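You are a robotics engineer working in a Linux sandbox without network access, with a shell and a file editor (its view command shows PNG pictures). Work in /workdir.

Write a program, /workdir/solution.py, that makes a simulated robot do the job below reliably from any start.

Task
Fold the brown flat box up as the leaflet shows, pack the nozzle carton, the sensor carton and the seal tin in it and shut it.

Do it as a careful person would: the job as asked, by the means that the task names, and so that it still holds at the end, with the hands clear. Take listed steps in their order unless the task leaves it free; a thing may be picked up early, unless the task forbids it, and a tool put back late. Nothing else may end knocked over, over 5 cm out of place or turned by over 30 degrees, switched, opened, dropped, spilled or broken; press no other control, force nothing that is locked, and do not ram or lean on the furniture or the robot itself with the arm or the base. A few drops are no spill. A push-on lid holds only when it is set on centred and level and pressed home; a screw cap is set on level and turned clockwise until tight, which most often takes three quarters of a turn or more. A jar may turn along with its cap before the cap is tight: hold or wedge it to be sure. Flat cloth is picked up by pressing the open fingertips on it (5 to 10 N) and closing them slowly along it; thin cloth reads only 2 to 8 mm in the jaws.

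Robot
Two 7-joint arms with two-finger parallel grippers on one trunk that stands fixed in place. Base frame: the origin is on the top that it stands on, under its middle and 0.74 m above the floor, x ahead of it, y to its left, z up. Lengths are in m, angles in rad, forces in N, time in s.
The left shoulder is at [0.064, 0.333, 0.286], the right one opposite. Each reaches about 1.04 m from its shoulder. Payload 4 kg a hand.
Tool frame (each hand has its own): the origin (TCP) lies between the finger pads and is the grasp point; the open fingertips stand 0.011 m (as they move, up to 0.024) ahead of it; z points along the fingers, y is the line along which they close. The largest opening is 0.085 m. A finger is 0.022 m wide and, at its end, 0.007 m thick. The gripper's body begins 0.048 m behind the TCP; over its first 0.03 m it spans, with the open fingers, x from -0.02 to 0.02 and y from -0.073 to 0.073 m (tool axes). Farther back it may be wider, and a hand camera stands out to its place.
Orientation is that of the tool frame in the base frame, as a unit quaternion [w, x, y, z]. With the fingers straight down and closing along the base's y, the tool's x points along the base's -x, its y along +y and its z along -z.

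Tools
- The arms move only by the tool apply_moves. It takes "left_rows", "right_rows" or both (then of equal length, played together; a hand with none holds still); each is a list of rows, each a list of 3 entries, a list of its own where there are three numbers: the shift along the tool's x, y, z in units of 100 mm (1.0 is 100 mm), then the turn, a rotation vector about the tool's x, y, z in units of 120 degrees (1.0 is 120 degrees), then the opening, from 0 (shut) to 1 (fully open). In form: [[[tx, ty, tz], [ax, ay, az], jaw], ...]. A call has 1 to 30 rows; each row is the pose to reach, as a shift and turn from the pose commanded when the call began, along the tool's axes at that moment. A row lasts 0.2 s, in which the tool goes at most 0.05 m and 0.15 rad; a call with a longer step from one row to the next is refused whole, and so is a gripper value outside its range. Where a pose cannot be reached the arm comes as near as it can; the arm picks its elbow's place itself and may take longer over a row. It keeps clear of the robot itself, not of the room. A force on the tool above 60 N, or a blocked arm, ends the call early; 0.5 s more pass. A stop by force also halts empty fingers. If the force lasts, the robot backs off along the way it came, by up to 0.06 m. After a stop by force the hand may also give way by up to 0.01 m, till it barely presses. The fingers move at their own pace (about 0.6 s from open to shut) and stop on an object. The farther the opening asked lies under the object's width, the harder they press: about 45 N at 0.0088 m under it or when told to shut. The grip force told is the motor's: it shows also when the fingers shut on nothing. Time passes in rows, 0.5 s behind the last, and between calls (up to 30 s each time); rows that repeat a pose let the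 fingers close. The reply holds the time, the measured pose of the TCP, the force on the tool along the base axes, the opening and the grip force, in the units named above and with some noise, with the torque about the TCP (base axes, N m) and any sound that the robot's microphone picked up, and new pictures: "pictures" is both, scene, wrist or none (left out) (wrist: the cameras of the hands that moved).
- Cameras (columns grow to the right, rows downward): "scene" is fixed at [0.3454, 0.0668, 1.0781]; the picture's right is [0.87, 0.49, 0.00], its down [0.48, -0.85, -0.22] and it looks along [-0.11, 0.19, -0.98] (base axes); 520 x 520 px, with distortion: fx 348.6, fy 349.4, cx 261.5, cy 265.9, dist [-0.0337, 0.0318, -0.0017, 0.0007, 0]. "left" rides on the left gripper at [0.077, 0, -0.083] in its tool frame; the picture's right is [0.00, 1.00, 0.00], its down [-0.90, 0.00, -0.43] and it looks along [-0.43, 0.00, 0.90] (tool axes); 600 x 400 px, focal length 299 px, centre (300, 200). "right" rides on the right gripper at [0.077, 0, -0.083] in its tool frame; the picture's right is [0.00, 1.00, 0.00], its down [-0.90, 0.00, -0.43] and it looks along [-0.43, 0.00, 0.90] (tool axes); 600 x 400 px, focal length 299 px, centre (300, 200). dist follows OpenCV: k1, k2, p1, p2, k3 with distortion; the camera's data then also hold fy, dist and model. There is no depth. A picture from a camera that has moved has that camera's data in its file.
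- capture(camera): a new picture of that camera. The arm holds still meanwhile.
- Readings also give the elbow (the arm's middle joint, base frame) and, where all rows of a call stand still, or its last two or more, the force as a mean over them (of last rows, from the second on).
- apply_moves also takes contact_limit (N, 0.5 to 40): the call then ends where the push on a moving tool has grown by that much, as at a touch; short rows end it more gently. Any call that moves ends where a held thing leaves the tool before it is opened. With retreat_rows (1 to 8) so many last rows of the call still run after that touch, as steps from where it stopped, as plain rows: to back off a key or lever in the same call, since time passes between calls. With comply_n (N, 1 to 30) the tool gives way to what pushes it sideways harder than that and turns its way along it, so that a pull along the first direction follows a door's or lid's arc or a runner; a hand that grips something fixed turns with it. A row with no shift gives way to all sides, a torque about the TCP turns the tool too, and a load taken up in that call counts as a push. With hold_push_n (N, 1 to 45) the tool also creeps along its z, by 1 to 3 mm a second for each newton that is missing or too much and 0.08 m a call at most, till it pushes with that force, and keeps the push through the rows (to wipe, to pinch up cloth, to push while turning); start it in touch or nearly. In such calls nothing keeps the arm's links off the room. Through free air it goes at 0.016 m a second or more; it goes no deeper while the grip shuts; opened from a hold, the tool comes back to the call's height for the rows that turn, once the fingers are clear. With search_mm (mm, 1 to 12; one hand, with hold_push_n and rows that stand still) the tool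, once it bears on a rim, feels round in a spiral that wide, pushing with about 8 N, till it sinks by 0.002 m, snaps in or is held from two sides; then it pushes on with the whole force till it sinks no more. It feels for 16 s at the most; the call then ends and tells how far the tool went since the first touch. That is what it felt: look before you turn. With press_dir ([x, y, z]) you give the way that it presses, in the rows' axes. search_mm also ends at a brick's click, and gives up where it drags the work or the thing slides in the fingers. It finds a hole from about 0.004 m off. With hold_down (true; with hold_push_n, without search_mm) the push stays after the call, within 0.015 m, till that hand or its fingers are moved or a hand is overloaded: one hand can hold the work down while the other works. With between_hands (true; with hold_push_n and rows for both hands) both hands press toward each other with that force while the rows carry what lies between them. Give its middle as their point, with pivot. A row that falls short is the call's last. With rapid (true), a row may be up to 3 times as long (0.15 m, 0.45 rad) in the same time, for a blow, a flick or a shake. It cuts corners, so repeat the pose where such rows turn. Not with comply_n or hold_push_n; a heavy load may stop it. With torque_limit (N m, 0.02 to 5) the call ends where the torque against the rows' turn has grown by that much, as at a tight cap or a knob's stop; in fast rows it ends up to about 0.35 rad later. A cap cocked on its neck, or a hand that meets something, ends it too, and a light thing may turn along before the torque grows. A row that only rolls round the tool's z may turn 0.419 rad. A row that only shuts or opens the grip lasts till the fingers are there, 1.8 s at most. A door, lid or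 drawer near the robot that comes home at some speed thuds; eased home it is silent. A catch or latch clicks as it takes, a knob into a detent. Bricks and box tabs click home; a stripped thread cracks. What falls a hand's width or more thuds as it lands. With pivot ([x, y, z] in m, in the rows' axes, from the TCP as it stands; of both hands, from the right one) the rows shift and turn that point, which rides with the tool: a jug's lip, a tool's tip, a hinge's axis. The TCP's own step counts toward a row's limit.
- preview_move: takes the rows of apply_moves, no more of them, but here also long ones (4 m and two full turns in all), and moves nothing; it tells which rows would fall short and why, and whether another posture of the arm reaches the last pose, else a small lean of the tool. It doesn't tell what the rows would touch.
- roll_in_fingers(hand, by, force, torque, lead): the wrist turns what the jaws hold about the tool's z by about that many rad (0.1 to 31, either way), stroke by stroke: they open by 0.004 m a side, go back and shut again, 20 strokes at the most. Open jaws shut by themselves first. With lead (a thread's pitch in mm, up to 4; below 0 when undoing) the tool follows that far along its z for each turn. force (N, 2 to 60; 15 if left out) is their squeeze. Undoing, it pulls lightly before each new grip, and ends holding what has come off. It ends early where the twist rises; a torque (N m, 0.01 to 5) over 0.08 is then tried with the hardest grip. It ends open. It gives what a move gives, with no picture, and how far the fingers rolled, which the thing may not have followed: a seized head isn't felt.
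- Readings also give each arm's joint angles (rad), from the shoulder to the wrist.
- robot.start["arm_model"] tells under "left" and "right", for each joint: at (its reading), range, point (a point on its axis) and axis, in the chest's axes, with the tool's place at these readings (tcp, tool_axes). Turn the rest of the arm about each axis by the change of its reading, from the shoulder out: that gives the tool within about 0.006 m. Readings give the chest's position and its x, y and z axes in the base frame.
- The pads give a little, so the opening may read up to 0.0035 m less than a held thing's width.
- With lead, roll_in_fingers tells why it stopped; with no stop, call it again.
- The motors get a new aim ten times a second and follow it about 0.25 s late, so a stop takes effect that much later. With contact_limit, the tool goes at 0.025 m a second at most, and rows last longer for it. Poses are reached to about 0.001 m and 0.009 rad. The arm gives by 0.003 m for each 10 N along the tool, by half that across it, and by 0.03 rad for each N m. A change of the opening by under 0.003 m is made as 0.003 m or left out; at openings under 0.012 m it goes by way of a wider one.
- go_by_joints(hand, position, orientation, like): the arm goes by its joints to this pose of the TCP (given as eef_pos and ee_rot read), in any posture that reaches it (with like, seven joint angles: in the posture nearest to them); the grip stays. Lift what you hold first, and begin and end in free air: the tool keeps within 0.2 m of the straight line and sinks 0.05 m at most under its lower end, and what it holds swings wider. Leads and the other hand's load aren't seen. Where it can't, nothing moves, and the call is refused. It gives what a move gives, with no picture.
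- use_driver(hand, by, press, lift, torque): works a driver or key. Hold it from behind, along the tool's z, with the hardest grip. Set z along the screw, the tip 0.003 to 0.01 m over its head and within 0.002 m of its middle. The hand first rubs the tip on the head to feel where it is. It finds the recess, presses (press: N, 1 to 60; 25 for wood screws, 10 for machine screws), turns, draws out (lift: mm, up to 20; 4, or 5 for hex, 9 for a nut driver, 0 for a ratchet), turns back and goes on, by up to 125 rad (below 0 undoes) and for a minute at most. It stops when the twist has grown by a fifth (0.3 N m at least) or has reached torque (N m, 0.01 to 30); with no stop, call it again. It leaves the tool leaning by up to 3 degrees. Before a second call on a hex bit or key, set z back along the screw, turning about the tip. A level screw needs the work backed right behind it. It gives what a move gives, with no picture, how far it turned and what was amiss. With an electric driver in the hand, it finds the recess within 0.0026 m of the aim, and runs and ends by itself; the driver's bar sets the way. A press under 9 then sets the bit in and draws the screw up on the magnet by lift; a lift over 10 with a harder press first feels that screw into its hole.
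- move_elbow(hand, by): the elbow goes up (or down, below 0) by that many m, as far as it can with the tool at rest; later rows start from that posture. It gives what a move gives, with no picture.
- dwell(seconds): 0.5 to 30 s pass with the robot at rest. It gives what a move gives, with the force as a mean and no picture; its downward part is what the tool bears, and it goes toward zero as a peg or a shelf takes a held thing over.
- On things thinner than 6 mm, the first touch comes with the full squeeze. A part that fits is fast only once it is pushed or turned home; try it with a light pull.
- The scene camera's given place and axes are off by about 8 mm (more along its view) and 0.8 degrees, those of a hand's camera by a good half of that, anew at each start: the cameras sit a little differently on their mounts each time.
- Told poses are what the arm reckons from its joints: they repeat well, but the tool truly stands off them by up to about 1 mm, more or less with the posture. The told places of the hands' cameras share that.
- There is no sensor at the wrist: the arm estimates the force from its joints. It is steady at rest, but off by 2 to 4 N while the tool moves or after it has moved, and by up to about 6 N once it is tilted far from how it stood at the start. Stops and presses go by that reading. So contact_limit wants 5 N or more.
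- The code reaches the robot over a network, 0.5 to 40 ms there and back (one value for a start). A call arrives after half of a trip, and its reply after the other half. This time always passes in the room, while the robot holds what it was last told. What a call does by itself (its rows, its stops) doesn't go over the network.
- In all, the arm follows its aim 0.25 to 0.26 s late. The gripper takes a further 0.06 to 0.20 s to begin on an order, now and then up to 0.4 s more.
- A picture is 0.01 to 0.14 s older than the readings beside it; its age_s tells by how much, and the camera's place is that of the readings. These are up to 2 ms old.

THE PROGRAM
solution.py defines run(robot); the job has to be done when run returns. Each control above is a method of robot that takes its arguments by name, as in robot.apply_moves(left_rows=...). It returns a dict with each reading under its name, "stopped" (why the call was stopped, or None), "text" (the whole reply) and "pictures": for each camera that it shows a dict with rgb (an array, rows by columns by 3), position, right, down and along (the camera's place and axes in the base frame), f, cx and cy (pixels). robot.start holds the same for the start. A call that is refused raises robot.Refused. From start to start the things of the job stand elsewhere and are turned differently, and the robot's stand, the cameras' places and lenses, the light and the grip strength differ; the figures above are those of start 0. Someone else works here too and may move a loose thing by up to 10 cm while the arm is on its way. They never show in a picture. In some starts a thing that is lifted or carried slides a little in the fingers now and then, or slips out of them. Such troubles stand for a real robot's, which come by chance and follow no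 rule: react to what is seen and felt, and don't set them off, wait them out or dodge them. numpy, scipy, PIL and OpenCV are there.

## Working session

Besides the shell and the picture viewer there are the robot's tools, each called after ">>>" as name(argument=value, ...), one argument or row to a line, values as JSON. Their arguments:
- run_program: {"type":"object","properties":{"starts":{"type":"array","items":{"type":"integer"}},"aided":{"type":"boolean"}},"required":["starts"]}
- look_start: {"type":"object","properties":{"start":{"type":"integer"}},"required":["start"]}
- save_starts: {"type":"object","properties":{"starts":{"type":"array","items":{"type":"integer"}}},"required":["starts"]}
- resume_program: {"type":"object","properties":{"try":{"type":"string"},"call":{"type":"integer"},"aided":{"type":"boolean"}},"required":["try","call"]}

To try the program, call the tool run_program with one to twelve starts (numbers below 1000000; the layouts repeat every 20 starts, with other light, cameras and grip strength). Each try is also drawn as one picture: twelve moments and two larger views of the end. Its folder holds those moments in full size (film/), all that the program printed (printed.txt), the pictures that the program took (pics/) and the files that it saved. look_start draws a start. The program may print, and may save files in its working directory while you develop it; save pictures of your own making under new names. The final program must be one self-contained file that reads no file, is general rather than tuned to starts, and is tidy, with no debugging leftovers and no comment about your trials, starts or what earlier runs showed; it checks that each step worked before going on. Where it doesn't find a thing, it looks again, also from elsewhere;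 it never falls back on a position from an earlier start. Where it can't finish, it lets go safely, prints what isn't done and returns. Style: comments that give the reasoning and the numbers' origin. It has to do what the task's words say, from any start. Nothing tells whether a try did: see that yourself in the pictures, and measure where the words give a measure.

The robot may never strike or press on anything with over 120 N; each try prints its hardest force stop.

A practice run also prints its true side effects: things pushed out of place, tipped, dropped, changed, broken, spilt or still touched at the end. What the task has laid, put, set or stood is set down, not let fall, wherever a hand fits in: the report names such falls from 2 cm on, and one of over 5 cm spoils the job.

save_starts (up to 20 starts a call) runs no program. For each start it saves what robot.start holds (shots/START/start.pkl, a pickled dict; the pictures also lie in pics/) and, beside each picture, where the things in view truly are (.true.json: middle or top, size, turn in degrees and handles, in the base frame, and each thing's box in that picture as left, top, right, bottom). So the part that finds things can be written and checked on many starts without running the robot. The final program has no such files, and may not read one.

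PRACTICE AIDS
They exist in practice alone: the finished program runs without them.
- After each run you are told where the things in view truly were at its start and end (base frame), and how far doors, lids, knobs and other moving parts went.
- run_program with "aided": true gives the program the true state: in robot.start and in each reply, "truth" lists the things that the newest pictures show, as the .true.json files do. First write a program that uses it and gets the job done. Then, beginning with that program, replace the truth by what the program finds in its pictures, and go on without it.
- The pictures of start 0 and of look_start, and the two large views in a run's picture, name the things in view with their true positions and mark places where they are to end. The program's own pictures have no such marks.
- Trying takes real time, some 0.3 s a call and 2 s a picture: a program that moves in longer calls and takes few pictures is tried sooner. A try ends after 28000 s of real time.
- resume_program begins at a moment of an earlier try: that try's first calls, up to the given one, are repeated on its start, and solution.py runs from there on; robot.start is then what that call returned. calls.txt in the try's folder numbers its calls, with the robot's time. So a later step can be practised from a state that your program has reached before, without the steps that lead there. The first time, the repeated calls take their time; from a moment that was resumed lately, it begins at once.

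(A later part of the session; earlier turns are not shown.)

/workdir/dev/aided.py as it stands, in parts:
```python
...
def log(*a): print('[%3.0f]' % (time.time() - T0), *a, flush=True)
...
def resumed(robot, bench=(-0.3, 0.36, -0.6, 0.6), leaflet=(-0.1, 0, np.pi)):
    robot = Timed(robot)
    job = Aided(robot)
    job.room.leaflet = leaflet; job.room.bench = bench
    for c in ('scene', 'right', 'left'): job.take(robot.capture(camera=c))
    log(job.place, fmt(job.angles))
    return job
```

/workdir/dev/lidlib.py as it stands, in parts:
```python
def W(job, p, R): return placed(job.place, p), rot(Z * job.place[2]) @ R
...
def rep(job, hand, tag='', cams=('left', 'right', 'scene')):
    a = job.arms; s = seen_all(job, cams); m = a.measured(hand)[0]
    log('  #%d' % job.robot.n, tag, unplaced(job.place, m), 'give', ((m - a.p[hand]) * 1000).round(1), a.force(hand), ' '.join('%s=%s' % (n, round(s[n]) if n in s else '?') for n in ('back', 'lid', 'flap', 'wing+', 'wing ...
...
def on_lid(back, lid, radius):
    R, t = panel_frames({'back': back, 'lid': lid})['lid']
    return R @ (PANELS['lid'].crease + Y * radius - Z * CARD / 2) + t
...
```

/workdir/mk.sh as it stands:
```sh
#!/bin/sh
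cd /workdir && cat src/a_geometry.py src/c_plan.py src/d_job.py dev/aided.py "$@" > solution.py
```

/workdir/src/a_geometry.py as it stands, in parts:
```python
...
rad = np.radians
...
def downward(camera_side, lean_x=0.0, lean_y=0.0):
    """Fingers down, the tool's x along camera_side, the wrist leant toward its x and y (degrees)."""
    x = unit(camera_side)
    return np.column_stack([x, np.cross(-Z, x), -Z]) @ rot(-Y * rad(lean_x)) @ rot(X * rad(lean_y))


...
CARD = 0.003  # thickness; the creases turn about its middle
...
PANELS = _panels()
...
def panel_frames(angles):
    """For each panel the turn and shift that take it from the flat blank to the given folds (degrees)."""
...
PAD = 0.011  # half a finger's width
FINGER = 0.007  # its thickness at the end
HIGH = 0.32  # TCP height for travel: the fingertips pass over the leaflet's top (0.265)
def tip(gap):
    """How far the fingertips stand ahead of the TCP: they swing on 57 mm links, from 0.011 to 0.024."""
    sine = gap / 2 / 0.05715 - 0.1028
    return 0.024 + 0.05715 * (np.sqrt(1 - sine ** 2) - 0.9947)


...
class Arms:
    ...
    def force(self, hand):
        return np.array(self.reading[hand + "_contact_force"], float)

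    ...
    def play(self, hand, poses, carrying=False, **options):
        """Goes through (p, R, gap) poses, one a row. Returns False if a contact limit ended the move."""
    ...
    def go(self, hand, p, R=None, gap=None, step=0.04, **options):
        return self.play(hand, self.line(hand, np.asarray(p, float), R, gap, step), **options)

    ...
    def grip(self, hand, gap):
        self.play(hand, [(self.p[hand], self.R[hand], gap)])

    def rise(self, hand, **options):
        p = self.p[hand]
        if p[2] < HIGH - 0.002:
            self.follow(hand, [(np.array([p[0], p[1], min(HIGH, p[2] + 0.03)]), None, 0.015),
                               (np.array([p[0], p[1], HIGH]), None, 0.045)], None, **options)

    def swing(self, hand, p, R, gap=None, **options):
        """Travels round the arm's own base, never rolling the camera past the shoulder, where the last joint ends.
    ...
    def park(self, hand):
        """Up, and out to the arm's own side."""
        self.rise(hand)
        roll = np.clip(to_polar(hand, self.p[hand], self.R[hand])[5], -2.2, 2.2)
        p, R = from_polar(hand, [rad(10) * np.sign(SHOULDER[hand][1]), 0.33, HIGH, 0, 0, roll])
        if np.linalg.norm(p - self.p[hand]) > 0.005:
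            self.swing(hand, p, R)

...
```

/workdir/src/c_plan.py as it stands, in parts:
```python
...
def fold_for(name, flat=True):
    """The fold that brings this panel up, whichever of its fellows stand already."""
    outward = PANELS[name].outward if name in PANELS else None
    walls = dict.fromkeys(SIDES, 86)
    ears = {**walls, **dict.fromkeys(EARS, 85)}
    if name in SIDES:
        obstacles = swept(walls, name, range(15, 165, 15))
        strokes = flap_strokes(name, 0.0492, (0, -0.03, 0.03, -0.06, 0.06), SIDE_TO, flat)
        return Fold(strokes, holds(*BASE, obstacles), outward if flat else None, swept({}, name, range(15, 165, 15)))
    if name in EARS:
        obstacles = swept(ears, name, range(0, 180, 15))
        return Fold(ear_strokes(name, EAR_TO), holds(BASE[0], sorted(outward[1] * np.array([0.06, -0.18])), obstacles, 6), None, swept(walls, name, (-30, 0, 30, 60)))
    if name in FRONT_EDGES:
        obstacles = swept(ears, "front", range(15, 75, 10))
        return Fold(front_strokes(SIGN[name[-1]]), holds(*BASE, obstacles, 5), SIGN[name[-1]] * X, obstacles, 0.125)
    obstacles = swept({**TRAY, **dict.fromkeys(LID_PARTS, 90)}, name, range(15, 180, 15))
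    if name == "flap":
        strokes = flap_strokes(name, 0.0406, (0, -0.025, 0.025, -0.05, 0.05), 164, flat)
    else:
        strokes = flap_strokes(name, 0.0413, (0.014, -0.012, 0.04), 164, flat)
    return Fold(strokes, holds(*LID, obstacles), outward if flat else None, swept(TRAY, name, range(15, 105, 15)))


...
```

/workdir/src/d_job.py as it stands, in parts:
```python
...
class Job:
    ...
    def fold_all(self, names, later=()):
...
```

View /workdir/pics/v1.png

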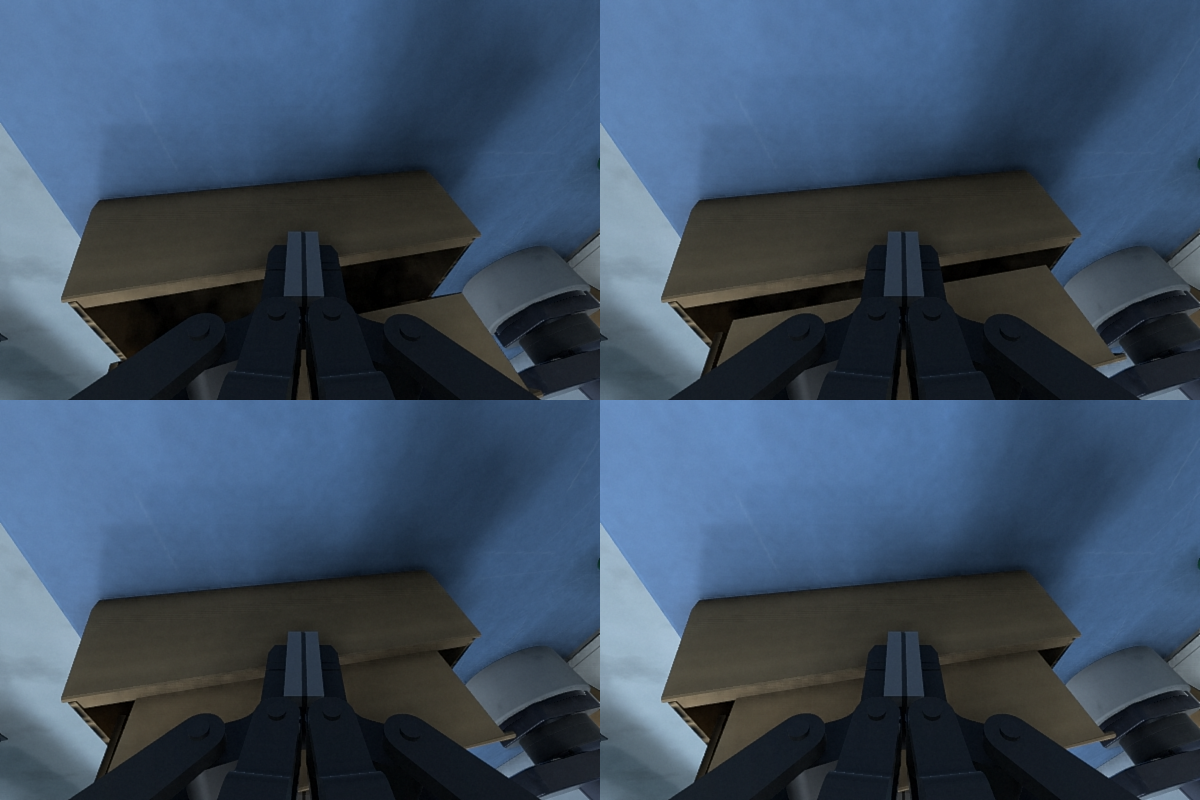

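```bash
cd /workdir && cat > dev/t19.py <<'EOF'
def run(robot):
    job = resumed(robot); arms = job.arms
    job.place = np.array([0.256, -0.0825, -0.0174])
    hand = 'left'
    R = downward(Y, 0, 12)
    def pose(y, z): return (*W(job, np.array([0, y + PAD, z + FINGER * abs(R[2, 1])]) - tip(0) * R[:, 2], R), 0.0)
    Rh = downward(-Y, 18, -14)
    p = np.array([0.0, -0.083, 0.0522]) - Rh[:, 0] * 0.004 - tip(0) * Rh[:, 2] + Z * FINGER * abs(Rh[2, 1])
    p, Rh = W(job, p, Rh)
    arms.go('right', arms.p['right'] + Z * 0.005, step=0.004)
    arms.go('right', p + Z * 0.002, step=0.004); arms.go('right', p + Rh[:, 2] * 0.004, step=0.003)
    rep(job, 'right', 'horn', ('right', 'scene'))
    for l in (76, 79, 82):
        arms.go(hand, *pose(*on_lid(90, l, 0.10)[1:]), step=0.004, contact_limit=15); rep(job, hand, (90, l), ('right', 'scene'))
    arms.go('right', p + Z * 0.004, step=0.004); arms.go('right', p + Z * 0.01 - Y * 0.02, step=0.008)
    rep(job, hand, 'horn off', ('right', 'scene'))
    for l in (86, 90):
        arms.go(hand, *pose(*on_lid(90, l, 0.10)[1:]), step=0.004, contact_limit=15); rep(job, hand, (90, l), ('right', 'scene'))
    for _ in range(3):
        arms.go(hand, arms.p[hand] - Z * 0.004, step=0.003); rep(job, hand, 'pressed', ('right', 'scene'))
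    arms.go(hand, arms.p[hand] + Z * 0.08, step=0.005); rep(job, hand, 'free', ('right', 'scene'))
    job.robot.dwell(seconds=10); rep(job, hand, 'later')
EOF
./mk.sh dev/lidlib.py dev/t19.py
```

```text
(no output)
```

>>> resume_program(
  try="runs/047_start2",
  call=339,
  aided=true,
)

```text
start 2: the program ran to its end; ended at 694 s after 43 calls; force stops 0; side effects: kit box lid is still touched; picture: runs/048_start2/film.png
truly, at the start (base frame, m): brown flat box middle [0.218, -0.082, 0.002], turned -4.0 degrees; nozzle carton middle [0.22, -0.401, 0.01], turned 21.0 degrees; brown flat box inside top [0.218, -0.08, 0.003], turned -4.0 degrees; seal tin middle [0.001, -0.168, 0.01], turned 114.0 degrees; brown flat box right front ear middle [0.321, -0.198, 0.002], turned to -0.0 degrees (shut 90.0, open 0.0); brown flat box right back ear middle [0.337, 0.015, 0.002], turned to 0.0 degrees (shut 90.0, open 0.0); brown flat box right lid wing middle [0.335, 0.12, 0.002], turned to 0.0 degrees (shut 90.0, open 0.0); brown flat box right side middle [0.329, -0.091, 0.002], turned to 0.0 degrees (shut 90.0, open 0.0); brown flat box inner wall middle [0.206, -0.243, 0.002], turned to 0.0 degrees (shut 90.0, open 0.0); brown flat box wall top middle [0.208, -0.216, 0.002], turned to -0.0 degrees (shut 90.0, open 0.0); brown flat box front wall middle [0.21, -0.188, 0.002], turned to -0.0 degrees (shut 90.0, open 0.0); brown flat box back wall middle [0.227, 0.024, 0.002], turned to -0.0 degrees (shut 90.0, open 0.0); brown flat box lid middle [0.234, 0.125, 0.002], turned to 0.0 degrees (shut 90.0, open 0.0)
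truly, at the end (base frame, m): brown flat box middle [0.255, -0.081, 0.002], turned -1.0 degrees; nozzle carton middle [0.22, -0.401, 0.01], turned 21.0 degrees; seal tin middle [0.001, -0.168, 0.01], turned 114.0 degrees; brown flat box wall top middle [0.253, -0.159, 0.05], turned to 93.3 degrees (shut 90.0, open 0.0); brown flat box lid flap middle [0.254, -0.132, 0.115], turned to 93.7 degrees (shut 90.0, open 0.0); brown flat box front wall middle [0.253, -0.163, 0.026], turned to 89.4 degrees (shut 90.0, open 0.0); brown flat box lid middle [0.255, -0.058, 0.092], turned to 64.3 degrees (shut 90.0, open 0.0); brown flat box inner wall middle [0.253, -0.156, 0.026], turned to 85.9 degrees (shut 90.0, open 0.0); brown flat box right lid wing middle [0.335, -0.072, 0.077], turned to 96.6 degrees (shut 90.0, open 0.0); brown flat box left lid wing middle [0.174, -0.069, 0.077], turned to 93.1 degrees (shut 90.0, open 0.0); brown flat box right side middle [0.341, -0.083, 0.026], turned to 90.0 degrees (shut 90.0, open 0.0); brown flat box left side middle [0.168, -0.079, 0.026], turned to 90.1 degrees (shut 90.0, open 0.0); brown flat box back wall middle [0.256, 0.004, 0.026], turned to 83.0 degrees (shut 90.0, open 0.0); brown flat box left back ear middle [0.197, -0.001, 0.026], turned to 89.2 degrees (shut 90.0, open 0.0); leaflet middle [-0.168, -0.068, 0.133], turned 91.0 degrees
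truly, parts that move: brown flat box right front ear turns from 90 (shut) to 0 (open) degrees: -0 at the start, -0 to 90 on the way, 90 at the end; brown flat box right back ear turns from 90 (shut) to 0 (open) degrees: 0 at the start, 0 to 90.1 on the way, 89.2 at the end; brown flat box right lid wing turns from 90 (shut) to 0 (open) degrees: 0 at the start, 0 to 96.7 on the way, 96.6 at the end; brown flat box right side turns from 90 (shut) to 0 (open) degrees: 0 at the start, 0 to 90.1 on the way, 90 at the end; brown flat box inner wall turns from 90 (shut) to 0 (open) degrees: 0 at the start, 0 to 85.9 on the way, 85.9 at the end; brown flat box wall top turns from 90 (shut) to 0 (open) degrees: -0 at the start, -0 to 93.8 on the way, 93.3 at the end; brown flat box front wall turns from 90 (shut) to 0 (open) degrees: -0 at the start, -0 to 90.5 on the way, 89.4 at the end; brown flat box back wall turns from 90 (shut) to 0 (open) degrees: -0 at the start, -0.2 to 90.5 on the way, 83 at the end
[111] [ 0.2551 -0.0831 -0.0099] back=90 back_ear+=90 back_ear-=90 flap=94 front=90 front_ear+=90 inner=85 lid=71 side+=90 side-=90 top=94 wing+=97 wing-=93
[119]   #8 horn [ 0.0065 -0.0863  0.0736] give [ 1.6 -1.1  0.1] [ 2.2 -8.  17.4] back=90 lid=71 flap=100 wing+=97 wing-=93 back ear+=90 
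[125]   #11 (90, 76) [ 0.005  -0.0034  0.1002] give [-0.   0.8 -1.1] [-0.3  0.5  1.5] back=90 lid=76 flap=102 wing+=97 wing-=93 back ear+=90 
[128]   #14 (90, 79) [ 0.0051 -0.0043  0.0958] give [ 0.1  1.1 -0.4] [ 1.9 -1.4 -0.5] back=90 lid=78 flap=102 wing+=97 wing-=93 back ear+=90 
[131]   #17 (90, 82) [ 0.005  -0.0055  0.0909] give [ 0.   0.8 -0.1] [-1.3 -0.3  1.6] back=90 lid=81 flap=104 wing+=97 wing-=93 back ear+=90 
[138]   #21 horn off [ 0.005  -0.0053  0.0906] give [ 0.   1.  -0.4] [-1.1 -0.7  0.3] back=90 lid=81 flap=96 wing+=97 wing-=93 back ear+=90 
[142]   #24 (90, 86) [ 0.0053 -0.0061  0.0835] give [ 0.3  1.  -0.6] [-0.6 -1.   1.1] back=90 lid=85 flap=94 wing+=97 wing-=93 back ear+=90 
[146]   #27 (90, 90) [ 0.0047 -0.0068  0.0761] give [-0.3  0.7 -1. ] [ 0.3 -0.4 -1.2] back=90 lid=89 flap=94 wing+=97 wing-=93 back ear+=90 
[150]   #30 pressed [ 0.0048 -0.0066  0.0726] give [-0.2  0.9 -0.5] [ 0.  -1.5 -0.7] back=90 lid=92 flap=? wing+=97 wing-=93 back ear+=90 
[153]   #33 pressed [ 0.0049 -0.0068  0.0718] give [-0.1  0.7  2.7] [-0.8  0.3  5.9] back=90 lid=92 flap=? wing+=97 wing-=93 back ear+=90 
[157]   #36 pressed [ 0.0049 -0.0068  0.0715] give [-0.1  0.7  6.4] [-1.5  1.9 12.4] back=90 lid=92 flap=? wing+=97 wing-=93 back ear+=90 
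[165]   #39 free [ 0.0046 -0.0063  0.1448] give [-0.4  1.2 -0.3] [ 0.3  0.2 -0.4] back=83 lid=64 flap=94 wing+=97 wing-=93 back ear+=89 
[180]   #43 later [ 0.0046 -0.0063  0.1448] give [-0.4  1.2 -0.3] [ 0.3  0.2 -0.4] back=83 lid=64 flap=94 wing+=97 wing-=93 back ear+=?
```

```bash
cd /workdir && cat runs/041_start2/printed.txt | cut -c1-220 | tail -32
```

```text
[ 76] [ 0.2526 -0.0793 -0.0204] back_ear+=85 back_ear-=86 front=90 front_ear+=90 front_ear-=90 inner=100 side+=90 side-=90 top=79
[ 85]   #8 [-0.0002 -0.0771  0.0773] give [-0.2 -0.1 -0.7] [0.1 0.1 1.1] 0.0 front=90 top=79 inner=100 side+=90 
[ 87]    !! #9 heard: click, click
[ 87]   #10 [-0.     -0.0769  0.0767] give [-0.   0.1  2.7] [-1.4 -0.3  9.9] 0.0 front=90 top=81 inner=98 side+=90 click, click
[ 90]   #12 [ 0.     -0.0758  0.0759] give [0.1 1.2 4.9] [-3.1  0.8 15.6] 0.0 front=90 top=84 inner=95 side+=90 
[ 92]   #14 [-0.0002 -0.0758  0.0754] give [-0.1  1.2  7.4] [-3.9 -0.3 23.7] 0.0 front=90 top=90 inner=89 side+=90 
[ 95]   #16 [-0.0002 -0.0757  0.075 ] give [-0.1  1.3 10. ] [-4.4 -1.3 30.8] 0.0 front=90 top=94 inner=85 side+=90 
[ 97]   #18 [-0.0002 -0.0757  0.0749] give [-0.1  1.3 12.9] [-5.2 -2.3 40.3] 0.0 front=90 top=94 inner=85 side+=90 
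[101]   #20 [ 0.0003 -0.077   0.0875] give [ 0.3 -0.  -0.5] [-0.6 -0.8 -0.7] 0.0 front=89 top=94 inner=85 side+=90 
[107]    look #23 t=475 [ 0.2526 -0.0793 -0.0204] back_ear+=85 back_ear-=86 front=89 front_ear+=90 front_ear-=90 inner=85 side+=90 side-=90 top=94 
[114] fold wing+ left score 0.0164 margin 0.0200 lean [ 0.  0. -1.] [ 0.21 -0.   -0.98] hold [-0.027  0.178  0.013] at [0.142 0.195 0.023]
[131]    hold force [-0.2 -3.7 23. ] 0.3 give 0.0096
[148]    give 0.0073 [13.6 -0.1 -0.8]
[161]    pause #29 [0.0645 0.194  0.0382] give [ 0.0003 -0.001   0.0029] [-0.1 -1.1  1.7] 0.0 
[163]    pause #30 [0.0634 0.1942 0.0354] give [-0.0005 -0.0017  0.0031] [-1.  -1.6  1.1] 0.0 
[194]    !! #35 stopped in row 4 (right hand): the held thing left the tool; the commanded pose is now the measured one
[204]    look #38 t=526 [ 0.2524 -0.0786 -0.0177] back_ear+=85 back_ear-=86 front=89 front_ear+=90 front_ear-=90 inner=85 side+=90 side-=90 top=94 wing+=97 
[204] fold wing- right score 0.0146 margin 0.0200 lean [ 0.  0. -1.] [-0.29 -0.29 -0.91] hold [0.02  0.2   0.014] at [-0.142  0.195  0.023]
[215]    hold force [-1.9  0.3 28.5] 0.1 give 0.0096
[237]    give 0.0086 [-12.6  -1.1   6.7]
[249]    pause #45 [-0.0656  0.1953  0.0371] give [0.0002 0.0003 0.0018] [-2.2  0.3  5.9] 0.0 
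[274]    !! #50 stopped in row 3 (left hand): the held thing left the tool; the commanded pose is now the measured one
[281]    look #53 t=574 [ 0.2549 -0.0787 -0.0146] back_ear+=85 back_ear-=86 front=89 front_ear+=90 front_ear-=90 inner=85 side+=90 side-=90 top=94 wing+=97 wing-=93 
[281] fold flap left score 0.0106 margin 0.0200 lean [-0.17  0.   -0.98] [ 0.    0.41 -0.91] hold [0.012 0.137 0.014] at [0.029 0.343 0.023]
[295]    hold force [-2.3 -2.2 20.1] 1.1 give 0.0117
[312]    give 0.0068 [ 0.8 19.4  4.9]
[328]    pause #60 [0.0289 0.2646 0.0369] give [-0.0003 -0.0012  0.0009] [0.6 0.  2.6] 0.0 
[358]    !! #65 stopped in row 4 (right hand): the held thing left the tool; the commanded pose is now the measured one
[364]    look #68 t=616 [ 0.2556 -0.0817 -0.0174] back_ear+=85 back_ear-=86 front=89 front_ear+=90 front_ear-=90 inner=85 side+=90 side-=90 top=94 wing+=97 wing-=93 
```

```bash
cd /workdir && sed -i 's/strokes = flap_strokes(name, 0.0406, (0, -0.025, 0.025, -0.05, 0.05), 164, flat)/strokes = flap_strokes(name, 0.0406, (0, -0.025, 0.025, -0.05, 0.05), 115, flat)/' src/c_plan.py && cat > dev/t20.py <<'EOF'
def close_lid(job, hand='left', holder='right', loud=True):
    arms = job.arms
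    arms.park(hand)
    Rh = downward(-Y, 15, -14)
    def tucker(y, z): return (*W(job, np.array([0.0, y, z + FINGER * abs(Rh[2, 1])]) + Rh[:, 0] * PAD - tip(0) * Rh[:, 2], Rh), 0.0)
    p, Rw, _ = tucker(-0.075, 0.0543)
    arms.rise(holder); arms.swing(holder, np.array([p[0], p[1], HIGH]), Rw, 0.0)
    arms.go(holder, p + Z * 0.006); arms.go(holder, p - Z * 0.010, step=0.004); log('hold', arms.force(holder))
    R = downward(Y, 0, 12)
    def pose(y, z): return (*W(job, np.array([0, y + PAD, z + FINGER * abs(R[2, 1])]) - tip(0) * R[:, 2], R), 0.0)
    p, Rw, _ = pose(0.32, 0.07)
    arms.rise(hand); arms.swing(hand, np.array([p[0], p[1], HIGH]), Rw, 0.0); arms.go(hand, p)
    arms.go(hand, *pose(0.32, 0.006), step=0.016); arms.go(hand, *pose(0.2932, 0.004), step=0.008);  arms.go(hand, *pose(0.2932, -0.0015), step=0.005)
    arms.go(hand, *pose(0.2852 - 0.005, -0.0015), step=0.003); rep(job, hand, 'bite', (hand,))
    arc = lambda a, r, low: pose(0.0815 + r * np.cos(rad(a)), r * np.sin(rad(a)) - low)
    for a in (2, 5, 10, 20, 30, 40, 50, 60):
        arms.go(hand, *arc(a, 0.199, 0.0015), step=0.002 + a / 6000)
    rep(job, hand, 'lifted', (hand, 'scene'))
    for a, r in ((50, 0.199), (40, 0.199), (30, 0.2), (20, 0.21), (12, 0.22)):
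        arms.go(hand, *arc(a, r, 0.0015), step=0.012)
    for a in (20, 30, 40, 50, 60, 70, 80, 90):
        arms.go(hand, *arc(a, 0.2, 0.028), step=0.01)
    lid = lambda l: pose(*on_lid(90, l, np.interp(l, [12, 55], [0.125, 0.06]))[1:])
    for l in (12, 22, 32, 40, 50):
        arms.go(hand, *lid(l), step=0.008)
    rep(job, hand, (90, l), (holder, 'scene'))
    def flap_tip(l, f, under):
        Rf, t = panel_frames({'back': 90, 'lid': l, 'flap': f})['flap']
        q = Rf @ (PANELS['flap'].crease + Y * 0.0406 - Z * CARD / 2) + t
        return tucker(q[1] + under * np.tan(rad(15)), q[2] - under)
    arms.go(holder, *tucker(-0.078, 0.059), step=0.005); arms.go(holder, *tucker(-0.105, 0.075), step=0.01)
    rep(job, hand, 'holder off', (holder, 'scene'))
    for l in (60, 68): arms.go(hand, *lid(l), step=0.005)
    rep(job, hand, (90, l), (holder, 'scene'))
    for f in (50, 60, 70, 80, 90, 98, 105):
        arms.go(holder, *flap_tip(68, f, 0.009), step=0.004)
        if f in (70, 90, 105): rep(job, holder, ('tuck', f), (holder, 'scene'))
    for l in (73, 78):
        arms.go(hand, *lid(l), step=0.003, contact_limit=15); rep(job, hand, (90, l), (holder, 'scene'))
    arms.go(holder, *tucker(-0.10, 0.065), step=0.005); rep(job, hand, 'tucker off', (holder, 'scene'))
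    for l in (84, 90):
        arms.go(hand, *lid(l), step=0.003, contact_limit=15); rep(job, hand, (90, l), (holder, 'scene'))
    for _ in range(2):
        arms.go(hand, arms.p[hand] - Z * 0.004, step=0.003); rep(job, hand, 'pressed', (holder, 'scene'))
    arms.go(hand, arms.p[hand] + Z * 0.08, step=0.005); rep(job, hand, 'free', (holder, 'scene'))
    job.robot.dwell(seconds=20); rep(job, hand, 'later')
def run(robot):
    job = resumed(robot); arms = job.arms
    arms.setting = 0.5
    job.fold_all(['flap'])
    close_lid(job)
EOF
./mk.sh dev/lidlib.py dev/t20.py
```

```text
(no output)
```

>>> resume_program(
  try="runs/041_start2",
  call=273,
  aided=true,
)

```text
start 2: the program ran to its end; ended at 709 s after 110 calls; force stops 0; side effects: none; picture: runs/049_start2/film.png
truly, at the start (base frame, m): brown flat box middle [0.218, -0.082, 0.002], turned -4.0 degrees; nozzle carton middle [0.22, -0.401, 0.01], turned 21.0 degrees; brown flat box inside top [0.218, -0.08, 0.003], turned -4.0 degrees; seal tin middle [0.001, -0.168, 0.01], turned 114.0 degrees; brown flat box right front ear middle [0.321, -0.198, 0.002], turned to -0.0 degrees (shut 90.0, open 0.0); brown flat box right back ear middle [0.337, 0.015, 0.002], turned to 0.0 degrees (shut 90.0, open 0.0); brown flat box right lid wing middle [0.335, 0.12, 0.002], turned to 0.0 degrees (shut 90.0, open 0.0); brown flat box right side middle [0.329, -0.091, 0.002], turned to 0.0 degrees (shut 90.0, open 0.0); brown flat box inner wall middle [0.206, -0.243, 0.002], turned to 0.0 degrees (shut 90.0, open 0.0); brown flat box wall top middle [0.208, -0.216, 0.002], turned to -0.0 degrees (shut 90.0, open 0.0); brown flat box front wall middle [0.21, -0.188, 0.002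], turned to -0.0 degrees (shut 90.0, open 0.0); brown flat box back wall middle [0.227, 0.024, 0.002], turned to -0.0 degrees (shut 90.0, open 0.0); brown flat box lid middle [0.234, 0.125, 0.002], turned to 0.0 degrees (shut 90.0, open 0.0)
truly, at the end (base frame, m): brown flat box middle [0.253, -0.086, 0.002], turned -1.0 degrees; nozzle carton middle [0.22, -0.401, 0.01], turned 21.0 degrees; brown flat box inside top [0.254, -0.085, 0.003], turned -1.0 degrees; seal tin middle [0.001, -0.168, 0.01], turned 114.0 degrees; brown flat box wall top middle [0.253, -0.165, 0.05], turned to 93.8 degrees (shut 90.0, open 0.0); brown flat box front wall middle [0.253, -0.168, 0.026], turned to 89.4 degrees (shut 90.0, open 0.0); brown flat box inner wall middle [0.253, -0.161, 0.026], turned to 85.4 degrees (shut 90.0, open 0.0); brown flat box right front ear middle [0.31, -0.165, 0.026], turned to 89.6 degrees (shut 90.0, open 0.0); brown flat box right back ear middle [0.313, -0.006, 0.026], turned to 84.8 degrees (shut 90.0, open 0.0); brown flat box left back ear middle [0.195, -0.006, 0.026], turned to 86.2 degrees (shut 90.0, open 0.0); brown flat box right side middle [0.34, -0.087, 0.026], turned to 90.1 degrees (shut 90.0, open 0.0); brown flat box left side middle [0.167, -0.086, 0.026], turned to 90.1 degrees (shut 90.0, open 0.0); brown flat box back wall middle [0.255, 0.02, 0.002], turned to -0.0 degrees (shut 90.0, open 0.0); brown flat box right lid wing middle [0.335, 0.097, 0.064], turned to 96.7 degrees (shut 90.0, open 0.0); brown flat box lid middle [0.256, 0.106, 0.047], turned to 36.1 degrees (shut 90.0, open 0.0); brown flat box left lid wing middle [0.175, 0.098, 0.064], turned to 93.1 degrees (shut 90.0, open 0.0)
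truly, parts that move: brown flat box right front ear turns from 90 (shut) to 0 (open) degrees: -0 at the start, -0 to 90.5 on the way, 89.6 at the end; brown flat box right back ear turns from 90 (shut) to 0 (open) degrees: 0 at the start, 0 to 84.9 on the way, 84.8 at the end; brown flat box right lid wing turns from 90 (shut) to 0 (open) degrees: 0 at the start, 0 to 163.9 on the way, 96.7 at the end; brown flat box right side turns from 90 (shut) to 0 (open) degrees: 0 at the start, 0 to 90.2 on the way, 90.1 at the end; brown flat box inner wall turns from 90 (shut) to 0 (open) degrees: 0 at the start, 0 to 100.2 on the way, 85.4 at the end; brown flat box wall top turns from 90 (shut) to 0 (open) degrees: -0 at the start, -0 to 94 on the way, 93.8 at the end; brown flat box front wall turns from 90 (shut) to 0 (open) degrees: -0 at the start, -0 to 90.5 on the way, 89.4 at the end; brown flat box back wall turns from 90 (shut) to 0 (open) degrees: -0 at the start, -0.2 to 13.3 on the way, -0 at the end
4 [ 0.2534 -0.0829 -0.0184] back_ear+=85 back_ear-=86 front=89 front_ear+=90 inner=85 side+=90 side-=90 top=94 wing+=97 wing-=93 
[257] hold [-1.3 -2.7 21. ]
[277]   #31 bite [0.0039 0.2945 0.0293] give [-1.1  3.3  5.9] [-0.5 13.5 18.9] back=? lid=0 flap=90 wing+=97 wing-=93 back ear+=85 
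[316]   #41 lifted [0.004  0.1914 0.1964] give [-1.  -0.6  0.6] [-1.2  1.1 -1.3] back=? lid=50 flap=64 wing+=97 wing-=93 back ear+=85 
[383]   #61 (90, 50) [0.0047 0.041  0.1209] give [-0.3 -0.7  0.7] [-0.7  0.4 -1.1] back=0 lid=36 flap=60 wing+=97 wing-=93 back ear+=85 
[390]   #65 holder off [0.0046 0.0409 0.1212] give [-0.4 -0.8  1. ] [-0.4  0.6 -0.9] back=0 lid=36 flap=60 wing+=97 wing-=93 back ear+=85 
[396]   #69 (90, 68) [0.0044 0.0363 0.1   ] give [-0.6 -1.1  0.5] [-1.  -1.2 -0.6] back=0 lid=36 flap=60 wing+=97 wing-=93 back ear+=85 
[405]   #74 ('tuck', 70) [ 0.0058 -0.1029  0.0916] give [-0.  -0.   0.5] [ 0.5 -2.1  1.1] back=0 lid=36 flap=60 wing+=97 wing-=93 back ear+=85 
[410]   #78 ('tuck', 90) [ 0.0053 -0.0914  0.0839] give [-0.5 -0.2  0.7] [-0.4 -1.  -0.1] back=0 lid=36 flap=60 wing+=97 wing-=93 back ear+=85 
[415]   #82 ('tuck', 105) [ 0.0055 -0.0809  0.0804] give [-0.3  0.1  0.2] [ 0.2 -2.4 -0.1] back=0 lid=36 flap=60 wing+=97 wing-=93 back ear+=85 
[419]   #85 (90, 73) [0.0043 0.0351 0.0952] give [-0.7 -0.5  0.6] [ 0.4 -0.9 -0.7] back=0 lid=36 flap=60 wing+=97 wing-=93 back ear+=85 
[423]   #88 (90, 78) [0.0045 0.0334 0.0909] give [-0.5 -0.7  1.3] [ 0.3  0.  -0.5] back=0 lid=36 flap=60 wing+=97 wing-=93 back ear+=85 
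[429]   #91 tucker off [0.0044 0.0335 0.0909] give [-0.6 -0.6  1.3] [ 0.4 -0.1 -0.4] back=0 lid=36 flap=60 wing+=97 wing-=93 back ear+=85 
[433]   #94 (90, 84) [0.0048 0.032  0.0846] give [-0.2 -1.   1.2] [ 0.9 -0.4 -0.1] back=0 lid=36 flap=60 wing+=97 wing-=93 back ear+=85 
[437]   #97 (90, 90) [0.0043 0.0321 0.0777] give [-0.7 -0.4  0.6] [-0.2  0.5 -1.7] back=0 lid=36 flap=60 wing+=97 wing-=93 back ear+=85 
[440]   #100 pressed [0.0049 0.0315 0.0742] give [-0.1 -1.   1.1] [-0.3  0.1 -0.1] back=0 lid=36 flap=60 wing+=97 wing-=93 back ear+=85 
[444]   #103 pressed [0.0045 0.0315 0.07  ] give [-0.5 -1.   0.9] [ 0.9 -2.5  0.5] back=0 lid=36 flap=60 wing+=97 wing-=93 back ear+=85 
[452]   #106 free [0.0042 0.0315 0.1502] give [-0.8 -1.   1.1] [-0.6  0.  -1.2] back=0 lid=36 flap=60 wing+=97 wing-=93 back ear+=85 
[481]   #110 later [0.0042 0.0315 0.1502] give [-0.8 -1.   1.1] [-0.6  0.  -1.2] back=0 lid=36 flap=? wing+=97 wing-=93 back ear+=85
```

```bash
cd /workdir && head -12 runs/049_start2/printed.txt | cut -c1-200 && python3 - <<'EOF'
s=open('dev/t20.py').read()
a=s.index("    p, Rw, _ = pose(0.32, 0.07)"); b=s.index("    lid = lambda l:")
s=s[:a]+'''    Rp = downward(X, 12)
    def pinch(a, gap, up=0): return (*W(job, np.array([0, 0.0815 + 0.2042 * np.cos(rad(a)), 0.2042 * np.sin(rad(a)) + 0.018 + up + PAD * abs(Rp[2, 0])]) - tip(0) * Rp[:, 2], Rp), gap)
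    p, Rw, _ = pinch(0, 0.06, 0.06)
    arms.rise(hand); arms.swing(hand, np.array([p[0], p[1], HIGH]), Rw, 0.06); arms.go(hand, p)
    arms.go(hand, *pinch(0, 0.06), step=0.015); arms.grip(hand, 0.0); rep(job, hand, 'pinched', (hand, 'scene'))
    arms.play(hand, [pinch(a, 0.0) for a in range(2, 67, 3)], carrying=True); job.robot.dwell(seconds=3); rep(job, hand, 'lifted', (hand, holder, 'scene'))
    arms.play(hand, [pinch(a, 0.0) for a in range(62, 28, -3)], carrying=True)
    arms.grip(hand, 0.04); arms.rise(hand); rep(job, hand, 'let go', (hand, holder, 'scene'))
    arc = lambda a, r, low: pose(0.0815 + r * np.cos(rad(a)), r * np.sin(rad(a)) - low)
    p, Rw, _ = arc(15, 0.225, 0.02)
    arms.swing(hand, np.array([p[0], p[1], HIGH]), Rw, 0.0); arms.go(hand, p)
    for a in (20, 30, 40, 50, 60, 70, 80, 90):
        arms.go(hand, *arc(a, 0.201, 0.024), step=0.01)
        if a in (40, 70): rep(job, hand, a, (hand, holder, 'scene'))
'''+s[b:]
s=s.replace("    arms.setting = 0.5\n    job.fold_all(['flap'])\n","")
open('dev/t20.py','w').write(s)
EOF
./mk.sh dev/lidlib.py dev/t20.py
```

```text
[175] [ 0.2549 -0.0788 -0.0139] back_ear+=85 back_ear-=86 front=89 front_ear+=90 inner=85 side+=90 side-=90 top=94 wing+=97 wing-=93
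[176] fold flap left score 0.0155 margin 0.0200 lean [-0.17  0.   -0.98] [ 0.  0. -1.] hold [0.015 0.169 0.011] at [0.029 0.343 0.023]
[189]    hold force [-0.9 -2.8 20.1] 0.2 give 0.0092
[202]    give 0.0059 [ 2.9 19.4  4.9]
[217]    pause #10 [0.0284 0.2764 0.0628] give [-0.0008 -0.0052  0.009 ] [-3.6 -6.5 24.2] 0.0 
[219]    pause #11 [0.029  0.2858 0.0452] give [-0.0009 -0.001   0.0003] [0.7 2.7 1.7] 0.0 
[222]    pause #12 [0.0291 0.2826 0.0521] give [-0.0009 -0.0001 -0.0014] [-1.2  3.3 -0.6] 0.0 
[242]    !! #18 stopped in row 4 (right hand): the held thing left the tool; the commanded pose is now the measured one
[247]    look #21 t=614 [ 0.2534 -0.0829 -0.0184] back_ear+=85 back_ear-=86 front=89 front_ear+=90 inner=85 side+=90 side-=90 top=94 wing+=97 wing-=93 
[257] hold [-1.3 -2.7 21. ]
[277]   #31 bite [0.0039 0.2945 0.0293] give [-1.1  3.3  5.9] [-0.5 13.5 18.9] back=? lid=0 flap=90 wing+=97 wing-=93 back ear+=85 
[316]   #41 lifted [0.004  0.1914 0.1964] give [-1.  -0.6  0.6] [-1.2  1.1 -1.3] back=? lid=50 flap=64 wing+=97 wing-=93 back ear+=85 
```

>>> resume_program(
  try="runs/049_start2",
  call=294,
  aided=true,
)

```text
start 2: the program ran to its end; ended at 711 s after 95 calls; force stops 0; side effects: kit box lid is still touched; picture: runs/050_start2/film.png
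truly, at the start (base frame, m): brown flat box middle [0.218, -0.082, 0.002], turned -4.0 degrees; nozzle carton middle [0.22, -0.401, 0.01], turned 21.0 degrees; brown flat box inside top [0.218, -0.08, 0.003], turned -4.0 degrees; seal tin middle [0.001, -0.168, 0.01], turned 114.0 degrees; brown flat box right front ear middle [0.321, -0.198, 0.002], turned to -0.0 degrees (shut 90.0, open 0.0); brown flat box right back ear middle [0.337, 0.015, 0.002], turned to 0.0 degrees (shut 90.0, open 0.0); brown flat box right lid wing middle [0.335, 0.12, 0.002], turned to 0.0 degrees (shut 90.0, open 0.0); brown flat box right side middle [0.329, -0.091, 0.002], turned to 0.0 degrees (shut 90.0, open 0.0); brown flat box inner wall middle [0.206, -0.243, 0.002], turned to 0.0 degrees (shut 90.0, open 0.0); brown flat box wall top middle [0.208, -0.216, 0.002], turned to -0.0 degrees (shut 90.0, open 0.0); brown flat box front wall middle [0.21, -0.188, 0.002], turned to -0.0 degrees (shut 90.0, open 0.0); brown flat box back wall middle [0.227, 0.024, 0.002], turned to -0.0 degrees (shut 90.0, open 0.0); brown flat box lid middle [0.234, 0.125, 0.002], turned to 0.0 degrees (shut 90.0, open 0.0)
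truly, at the end (base frame, m): brown flat box middle [0.254, -0.119, 0.002], turned -2.0 degrees; seal tin middle [0.001, -0.168, 0.01], turned 114.0 degrees; brown flat box wall top middle [0.252, -0.197, 0.05], turned to 93.7 degrees (shut 90.0, open 0.0); brown flat box lid middle [0.255, -0.054, 0.111], turned to 57.5 degrees (shut 90.0, open 0.0); brown flat box front wall middle [0.252, -0.201, 0.026], turned to 89.4 degrees (shut 90.0, open 0.0); brown flat box inner wall middle [0.252, -0.194, 0.026], turned to 85.5 degrees (shut 90.0, open 0.0); brown flat box lid flap middle [0.254, -0.113, 0.18], turned to 49.3 degrees (shut 90.0, open 0.0); brown flat box right lid wing middle [0.335, -0.074, 0.104], turned to 96.4 degrees (shut 90.0, open 0.0); brown flat box left lid wing middle [0.174, -0.07, 0.104], turned to 92.7 degrees (shut 90.0, open 0.0); brown flat box back wall middle [0.256, -0.026, 0.024], turned to 63.2 degrees (shut 90.0, open 0.0); brown flat box right side middle [0.34, -0.121, 0.026], turned to 89.9 degrees (shut 90.0, open 0.0); brown flat box left side middle [0.167, -0.117, 0.026], turned to 90.1 degrees (shut 90.0, open 0.0); brown flat box left back ear middle [0.197, -0.038, 0.026], turned to 88.0 degrees (shut 90.0, open 0.0); leaflet middle [-0.168, -0.068, 0.133], turned 91.0 degrees
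truly, parts that move: brown flat box right front ear turns from 90 (shut) to 0 (open) degrees: -0 at the start, -0 to -0 on the way, -0 at the end; brown flat box right back ear turns from 90 (shut) to 0 (open) degrees: 0 at the start, 0 to 90 on the way, 89 at the end; brown flat box right lid wing turns from 90 (shut) to 0 (open) degrees: 0 at the start, 0 to 96.7 on the way, 96.4 at the end; brown flat box right side turns from 90 (shut) to 0 (open) degrees: 0 at the start, 0 to 90.1 on the way, 89.9 at the end; brown flat box inner wall turns from 90 (shut) to 0 (open) degrees: 0 at the start, 0 to 85.5 on the way, 85.5 at the end; brown flat box wall top turns from 90 (shut) to 0 (open) degrees: -0 at the start, -0 to 93.9 on the way, 93.7 at the end; brown flat box front wall turns from 90 (shut) to 0 (open) degrees: -0 at the start, -0 to 90.3 on the way, 89.4 at the end; brown flat box back wall turns from 90 (shut) to 0 (open) degrees: -0 at the start, -1 to 90.5 on the way, 63.2 at the end
3 let go [0.0046 0.261  0.3207] give [-0.4  0.9  0.7] [-0.3 -0.6 -1.3] back=22 lid=? flap=54 wing+=97 wing-=93 back ear+=85 
[154]   #31 40 [0.0039 0.2474 0.13  ] give [-1.1  0.9 -0.1] [-1.6  0.4 -2.3] back=38 lid=4 flap=57 wing+=97 wing-=93 back ear+=86 
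[165]    TILT 1
[165]    TILT 1
[166]    TILT 1
[166]   #37 70 [0.0037 0.1617 0.1904] give [-1.2  0.5  0.6] [-0.5  0.6  0.1] back=63 lid=10 flap=54 wing+=97 wing-=93 back ear+=88 
[189]   #46 (90, 50) [0.0047 0.044  0.1244] give [-0.2  2.3  4.2] [0.  5.  8.4] back=80 lid=60 flap=22 wing+=97 wing-=93 back ear+=89 
[196]   #50 holder off [0.0038 0.0423 0.1209] give [-1.1  0.6  0.7] [-0.6  0.3  0.2] back=87 lid=54 flap=40 wing+=96 wing-=? back ear+=? 
[205]   #54 (90, 68) [0.0042 0.0372 0.0999] give [-0.8 -0.2  0.4] [-0.8 -1.3  0.7] back=90 lid=66 flap=40 wing+=96 wing-=93 back ear+=? 
[219]   #59 ('tuck', 70) [ 0.0059 -0.1034  0.0917] give [ 0.1 -0.5  0.6] [ 0.2 -3.2  1. ] back=90 lid=65 flap=58 wing+=96 wing-=93 back ear+=? 
[227]   #63 ('tuck', 90) [ 0.006  -0.0917  0.0832] give [ 0.2 -0.5 -0. ] [ 0.4 -5.1 -0.1] back=90 lid=64 flap=81 wing+=96 wing-=? back ear+=? 
[235]   #67 ('tuck', 105) [ 0.0057 -0.0812  0.0799] give [-0.1 -0.1 -0.3] [-0.2 -4.1  0.5] back=90 lid=63 flap=98 wing+=96 wing-=93 back ear+=? 
[240]   #70 (90, 73) [0.0044 0.0362 0.0978] give [-0.5  0.7  3.2] [-0.1  3.   5. ] back=90 lid=68 flap=106 wing+=96 wing-=93 back ear+=? 
[246]   #73 (90, 78) [0.0044 0.0349 0.0926] give [-0.6  0.8  3. ] [-0.4  1.8  5. ] back=90 lid=74 flap=110 wing+=96 wing-=93 back ear+=? 
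[253]   #76 tucker off [0.0036 0.0346 0.0902] give [-1.4  0.5  0.6] [-0.6  0.9  1.2] back=90 lid=76 flap=57 wing+=96 wing-=? back ear+=? 
[257]   #79 (90, 84) [0.0039 0.0329 0.0838] give [-1.1 -0.   0.4] [ 0.  -0.4  1.3] back=90 lid=82 flap=57 wing+=96 wing-=? back ear+=? 
[261]   #82 (90, 90) [0.0039 0.0324 0.08  ] give [-1.1 -0.1  2.9] [-0.2 -0.1  3.6] back=90 lid=85 flap=43 wing+=96 wing-=? back ear+=? 
[265]   #85 pressed [0.0039 0.0324 0.0781] give [-1.1 -0.1  5. ] [-1.6  1.7 11.6] back=90 lid=86 flap=31 wing+=96 wing-=? back ear+=? 
[269]   #88 pressed [0.0042 0.0323 0.0772] give [-0.8 -0.2  8.1] [-2.2  3.3 17.4] back=90 lid=87 flap=21 wing+=96 wing-=? back ear+=? 
[279]   #91 free [0.0041 0.033  0.1497] give [-0.9  0.5  0.6] [-0.4 -0.5 -1.4] back=63 lid=58 flap=49 wing+=96 wing-=? back ear+=? 
[309]   #95 later [0.0041 0.033  0.1497] give [-0.9  0.5  0.6] [-0.4 -0.5 -1.4] back=63 lid=58 flap=49 wing+=96 wing-=93 back ear+=?
```

```bash
cd /workdir && python3 - <<'EOF'
s=open('dev/t20.py').read()
s=s.replace("    arms.park(hand)\n    Rh = downward(-Y, 15, -14)","    Rh = downward(-Y, 22, -14)")
s=s.replace("""    p, Rw, _ = tucker(-0.075, 0.0543)
    arms.rise(holder); arms.swing(holder, np.array([p[0], p[1], HIGH]), Rw, 0.0)
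    arms.go(holder, p + Z * 0.006);""","""    p, Rw, _ = tucker(-0.077, 0.0546)
    arms.go(holder, arms.p[holder] + Z * 0.02, step=0.005)
    arms.go(holder, p + Z * 0.006, Rw);""")
a=s.index("    Rp = downward(X, 12)"); b=s.index("    arc = lambda a, r, low")
s=s[:a]+s[b:]
s=s.replace("        if a in (40, 70): rep(job, hand, a, (hand, holder, 'scene'))\n","")
s=s.replace("[0.125, 0.06]","[0.125, 0.08]").replace("np.tan(rad(15))","np.tan(rad(22))").replace("tucker(-0.078, 0.059)","tucker(-0.08, 0.060)").replace("tucker(-0.105, 0.075)","tucker(-0.108, 0.075)")
s=s.replace("for f in (50, 60, 70, 80, 90, 98, 105)","for f in (50, 60, 70, 80, 90, 98, 103)").replace("(70, 90, 105)","(70, 90, 103)").replace("for l in (73, 78):","for l in (75, 79, 83):").replace("for l in (84, 90):","for l in (87, 90):")
open('dev/t20.py','w').write(s)
EOF
./mk.sh dev/lidlib.py dev/t20.py; grep -n "let go" runs/050_start2/printed.txt | cut -c1-60; grep "lifted\|pinched" runs/050_start2/printed.txt
```

```text
8:[134]   #23 let go [0.0046 0.261  0.3207] give [-0.4  0.9 
[ 99]   #12 pinched [0.0045 0.2857 0.0445] give [-0.5 -0.   0.7] [ 1.2 -4.2 -0.5] back=-1 lid=0 flap=90 wing+=97 wing-=93 back ear+=85 
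[122]   #17 lifted [0.0047 0.1676 0.2292] give [-0.3 -0.2  0.4] [-0.4  1.8  0.2] back=? lid=12 flap=22 wing+=97 wing-=93 back ear+=87 
```

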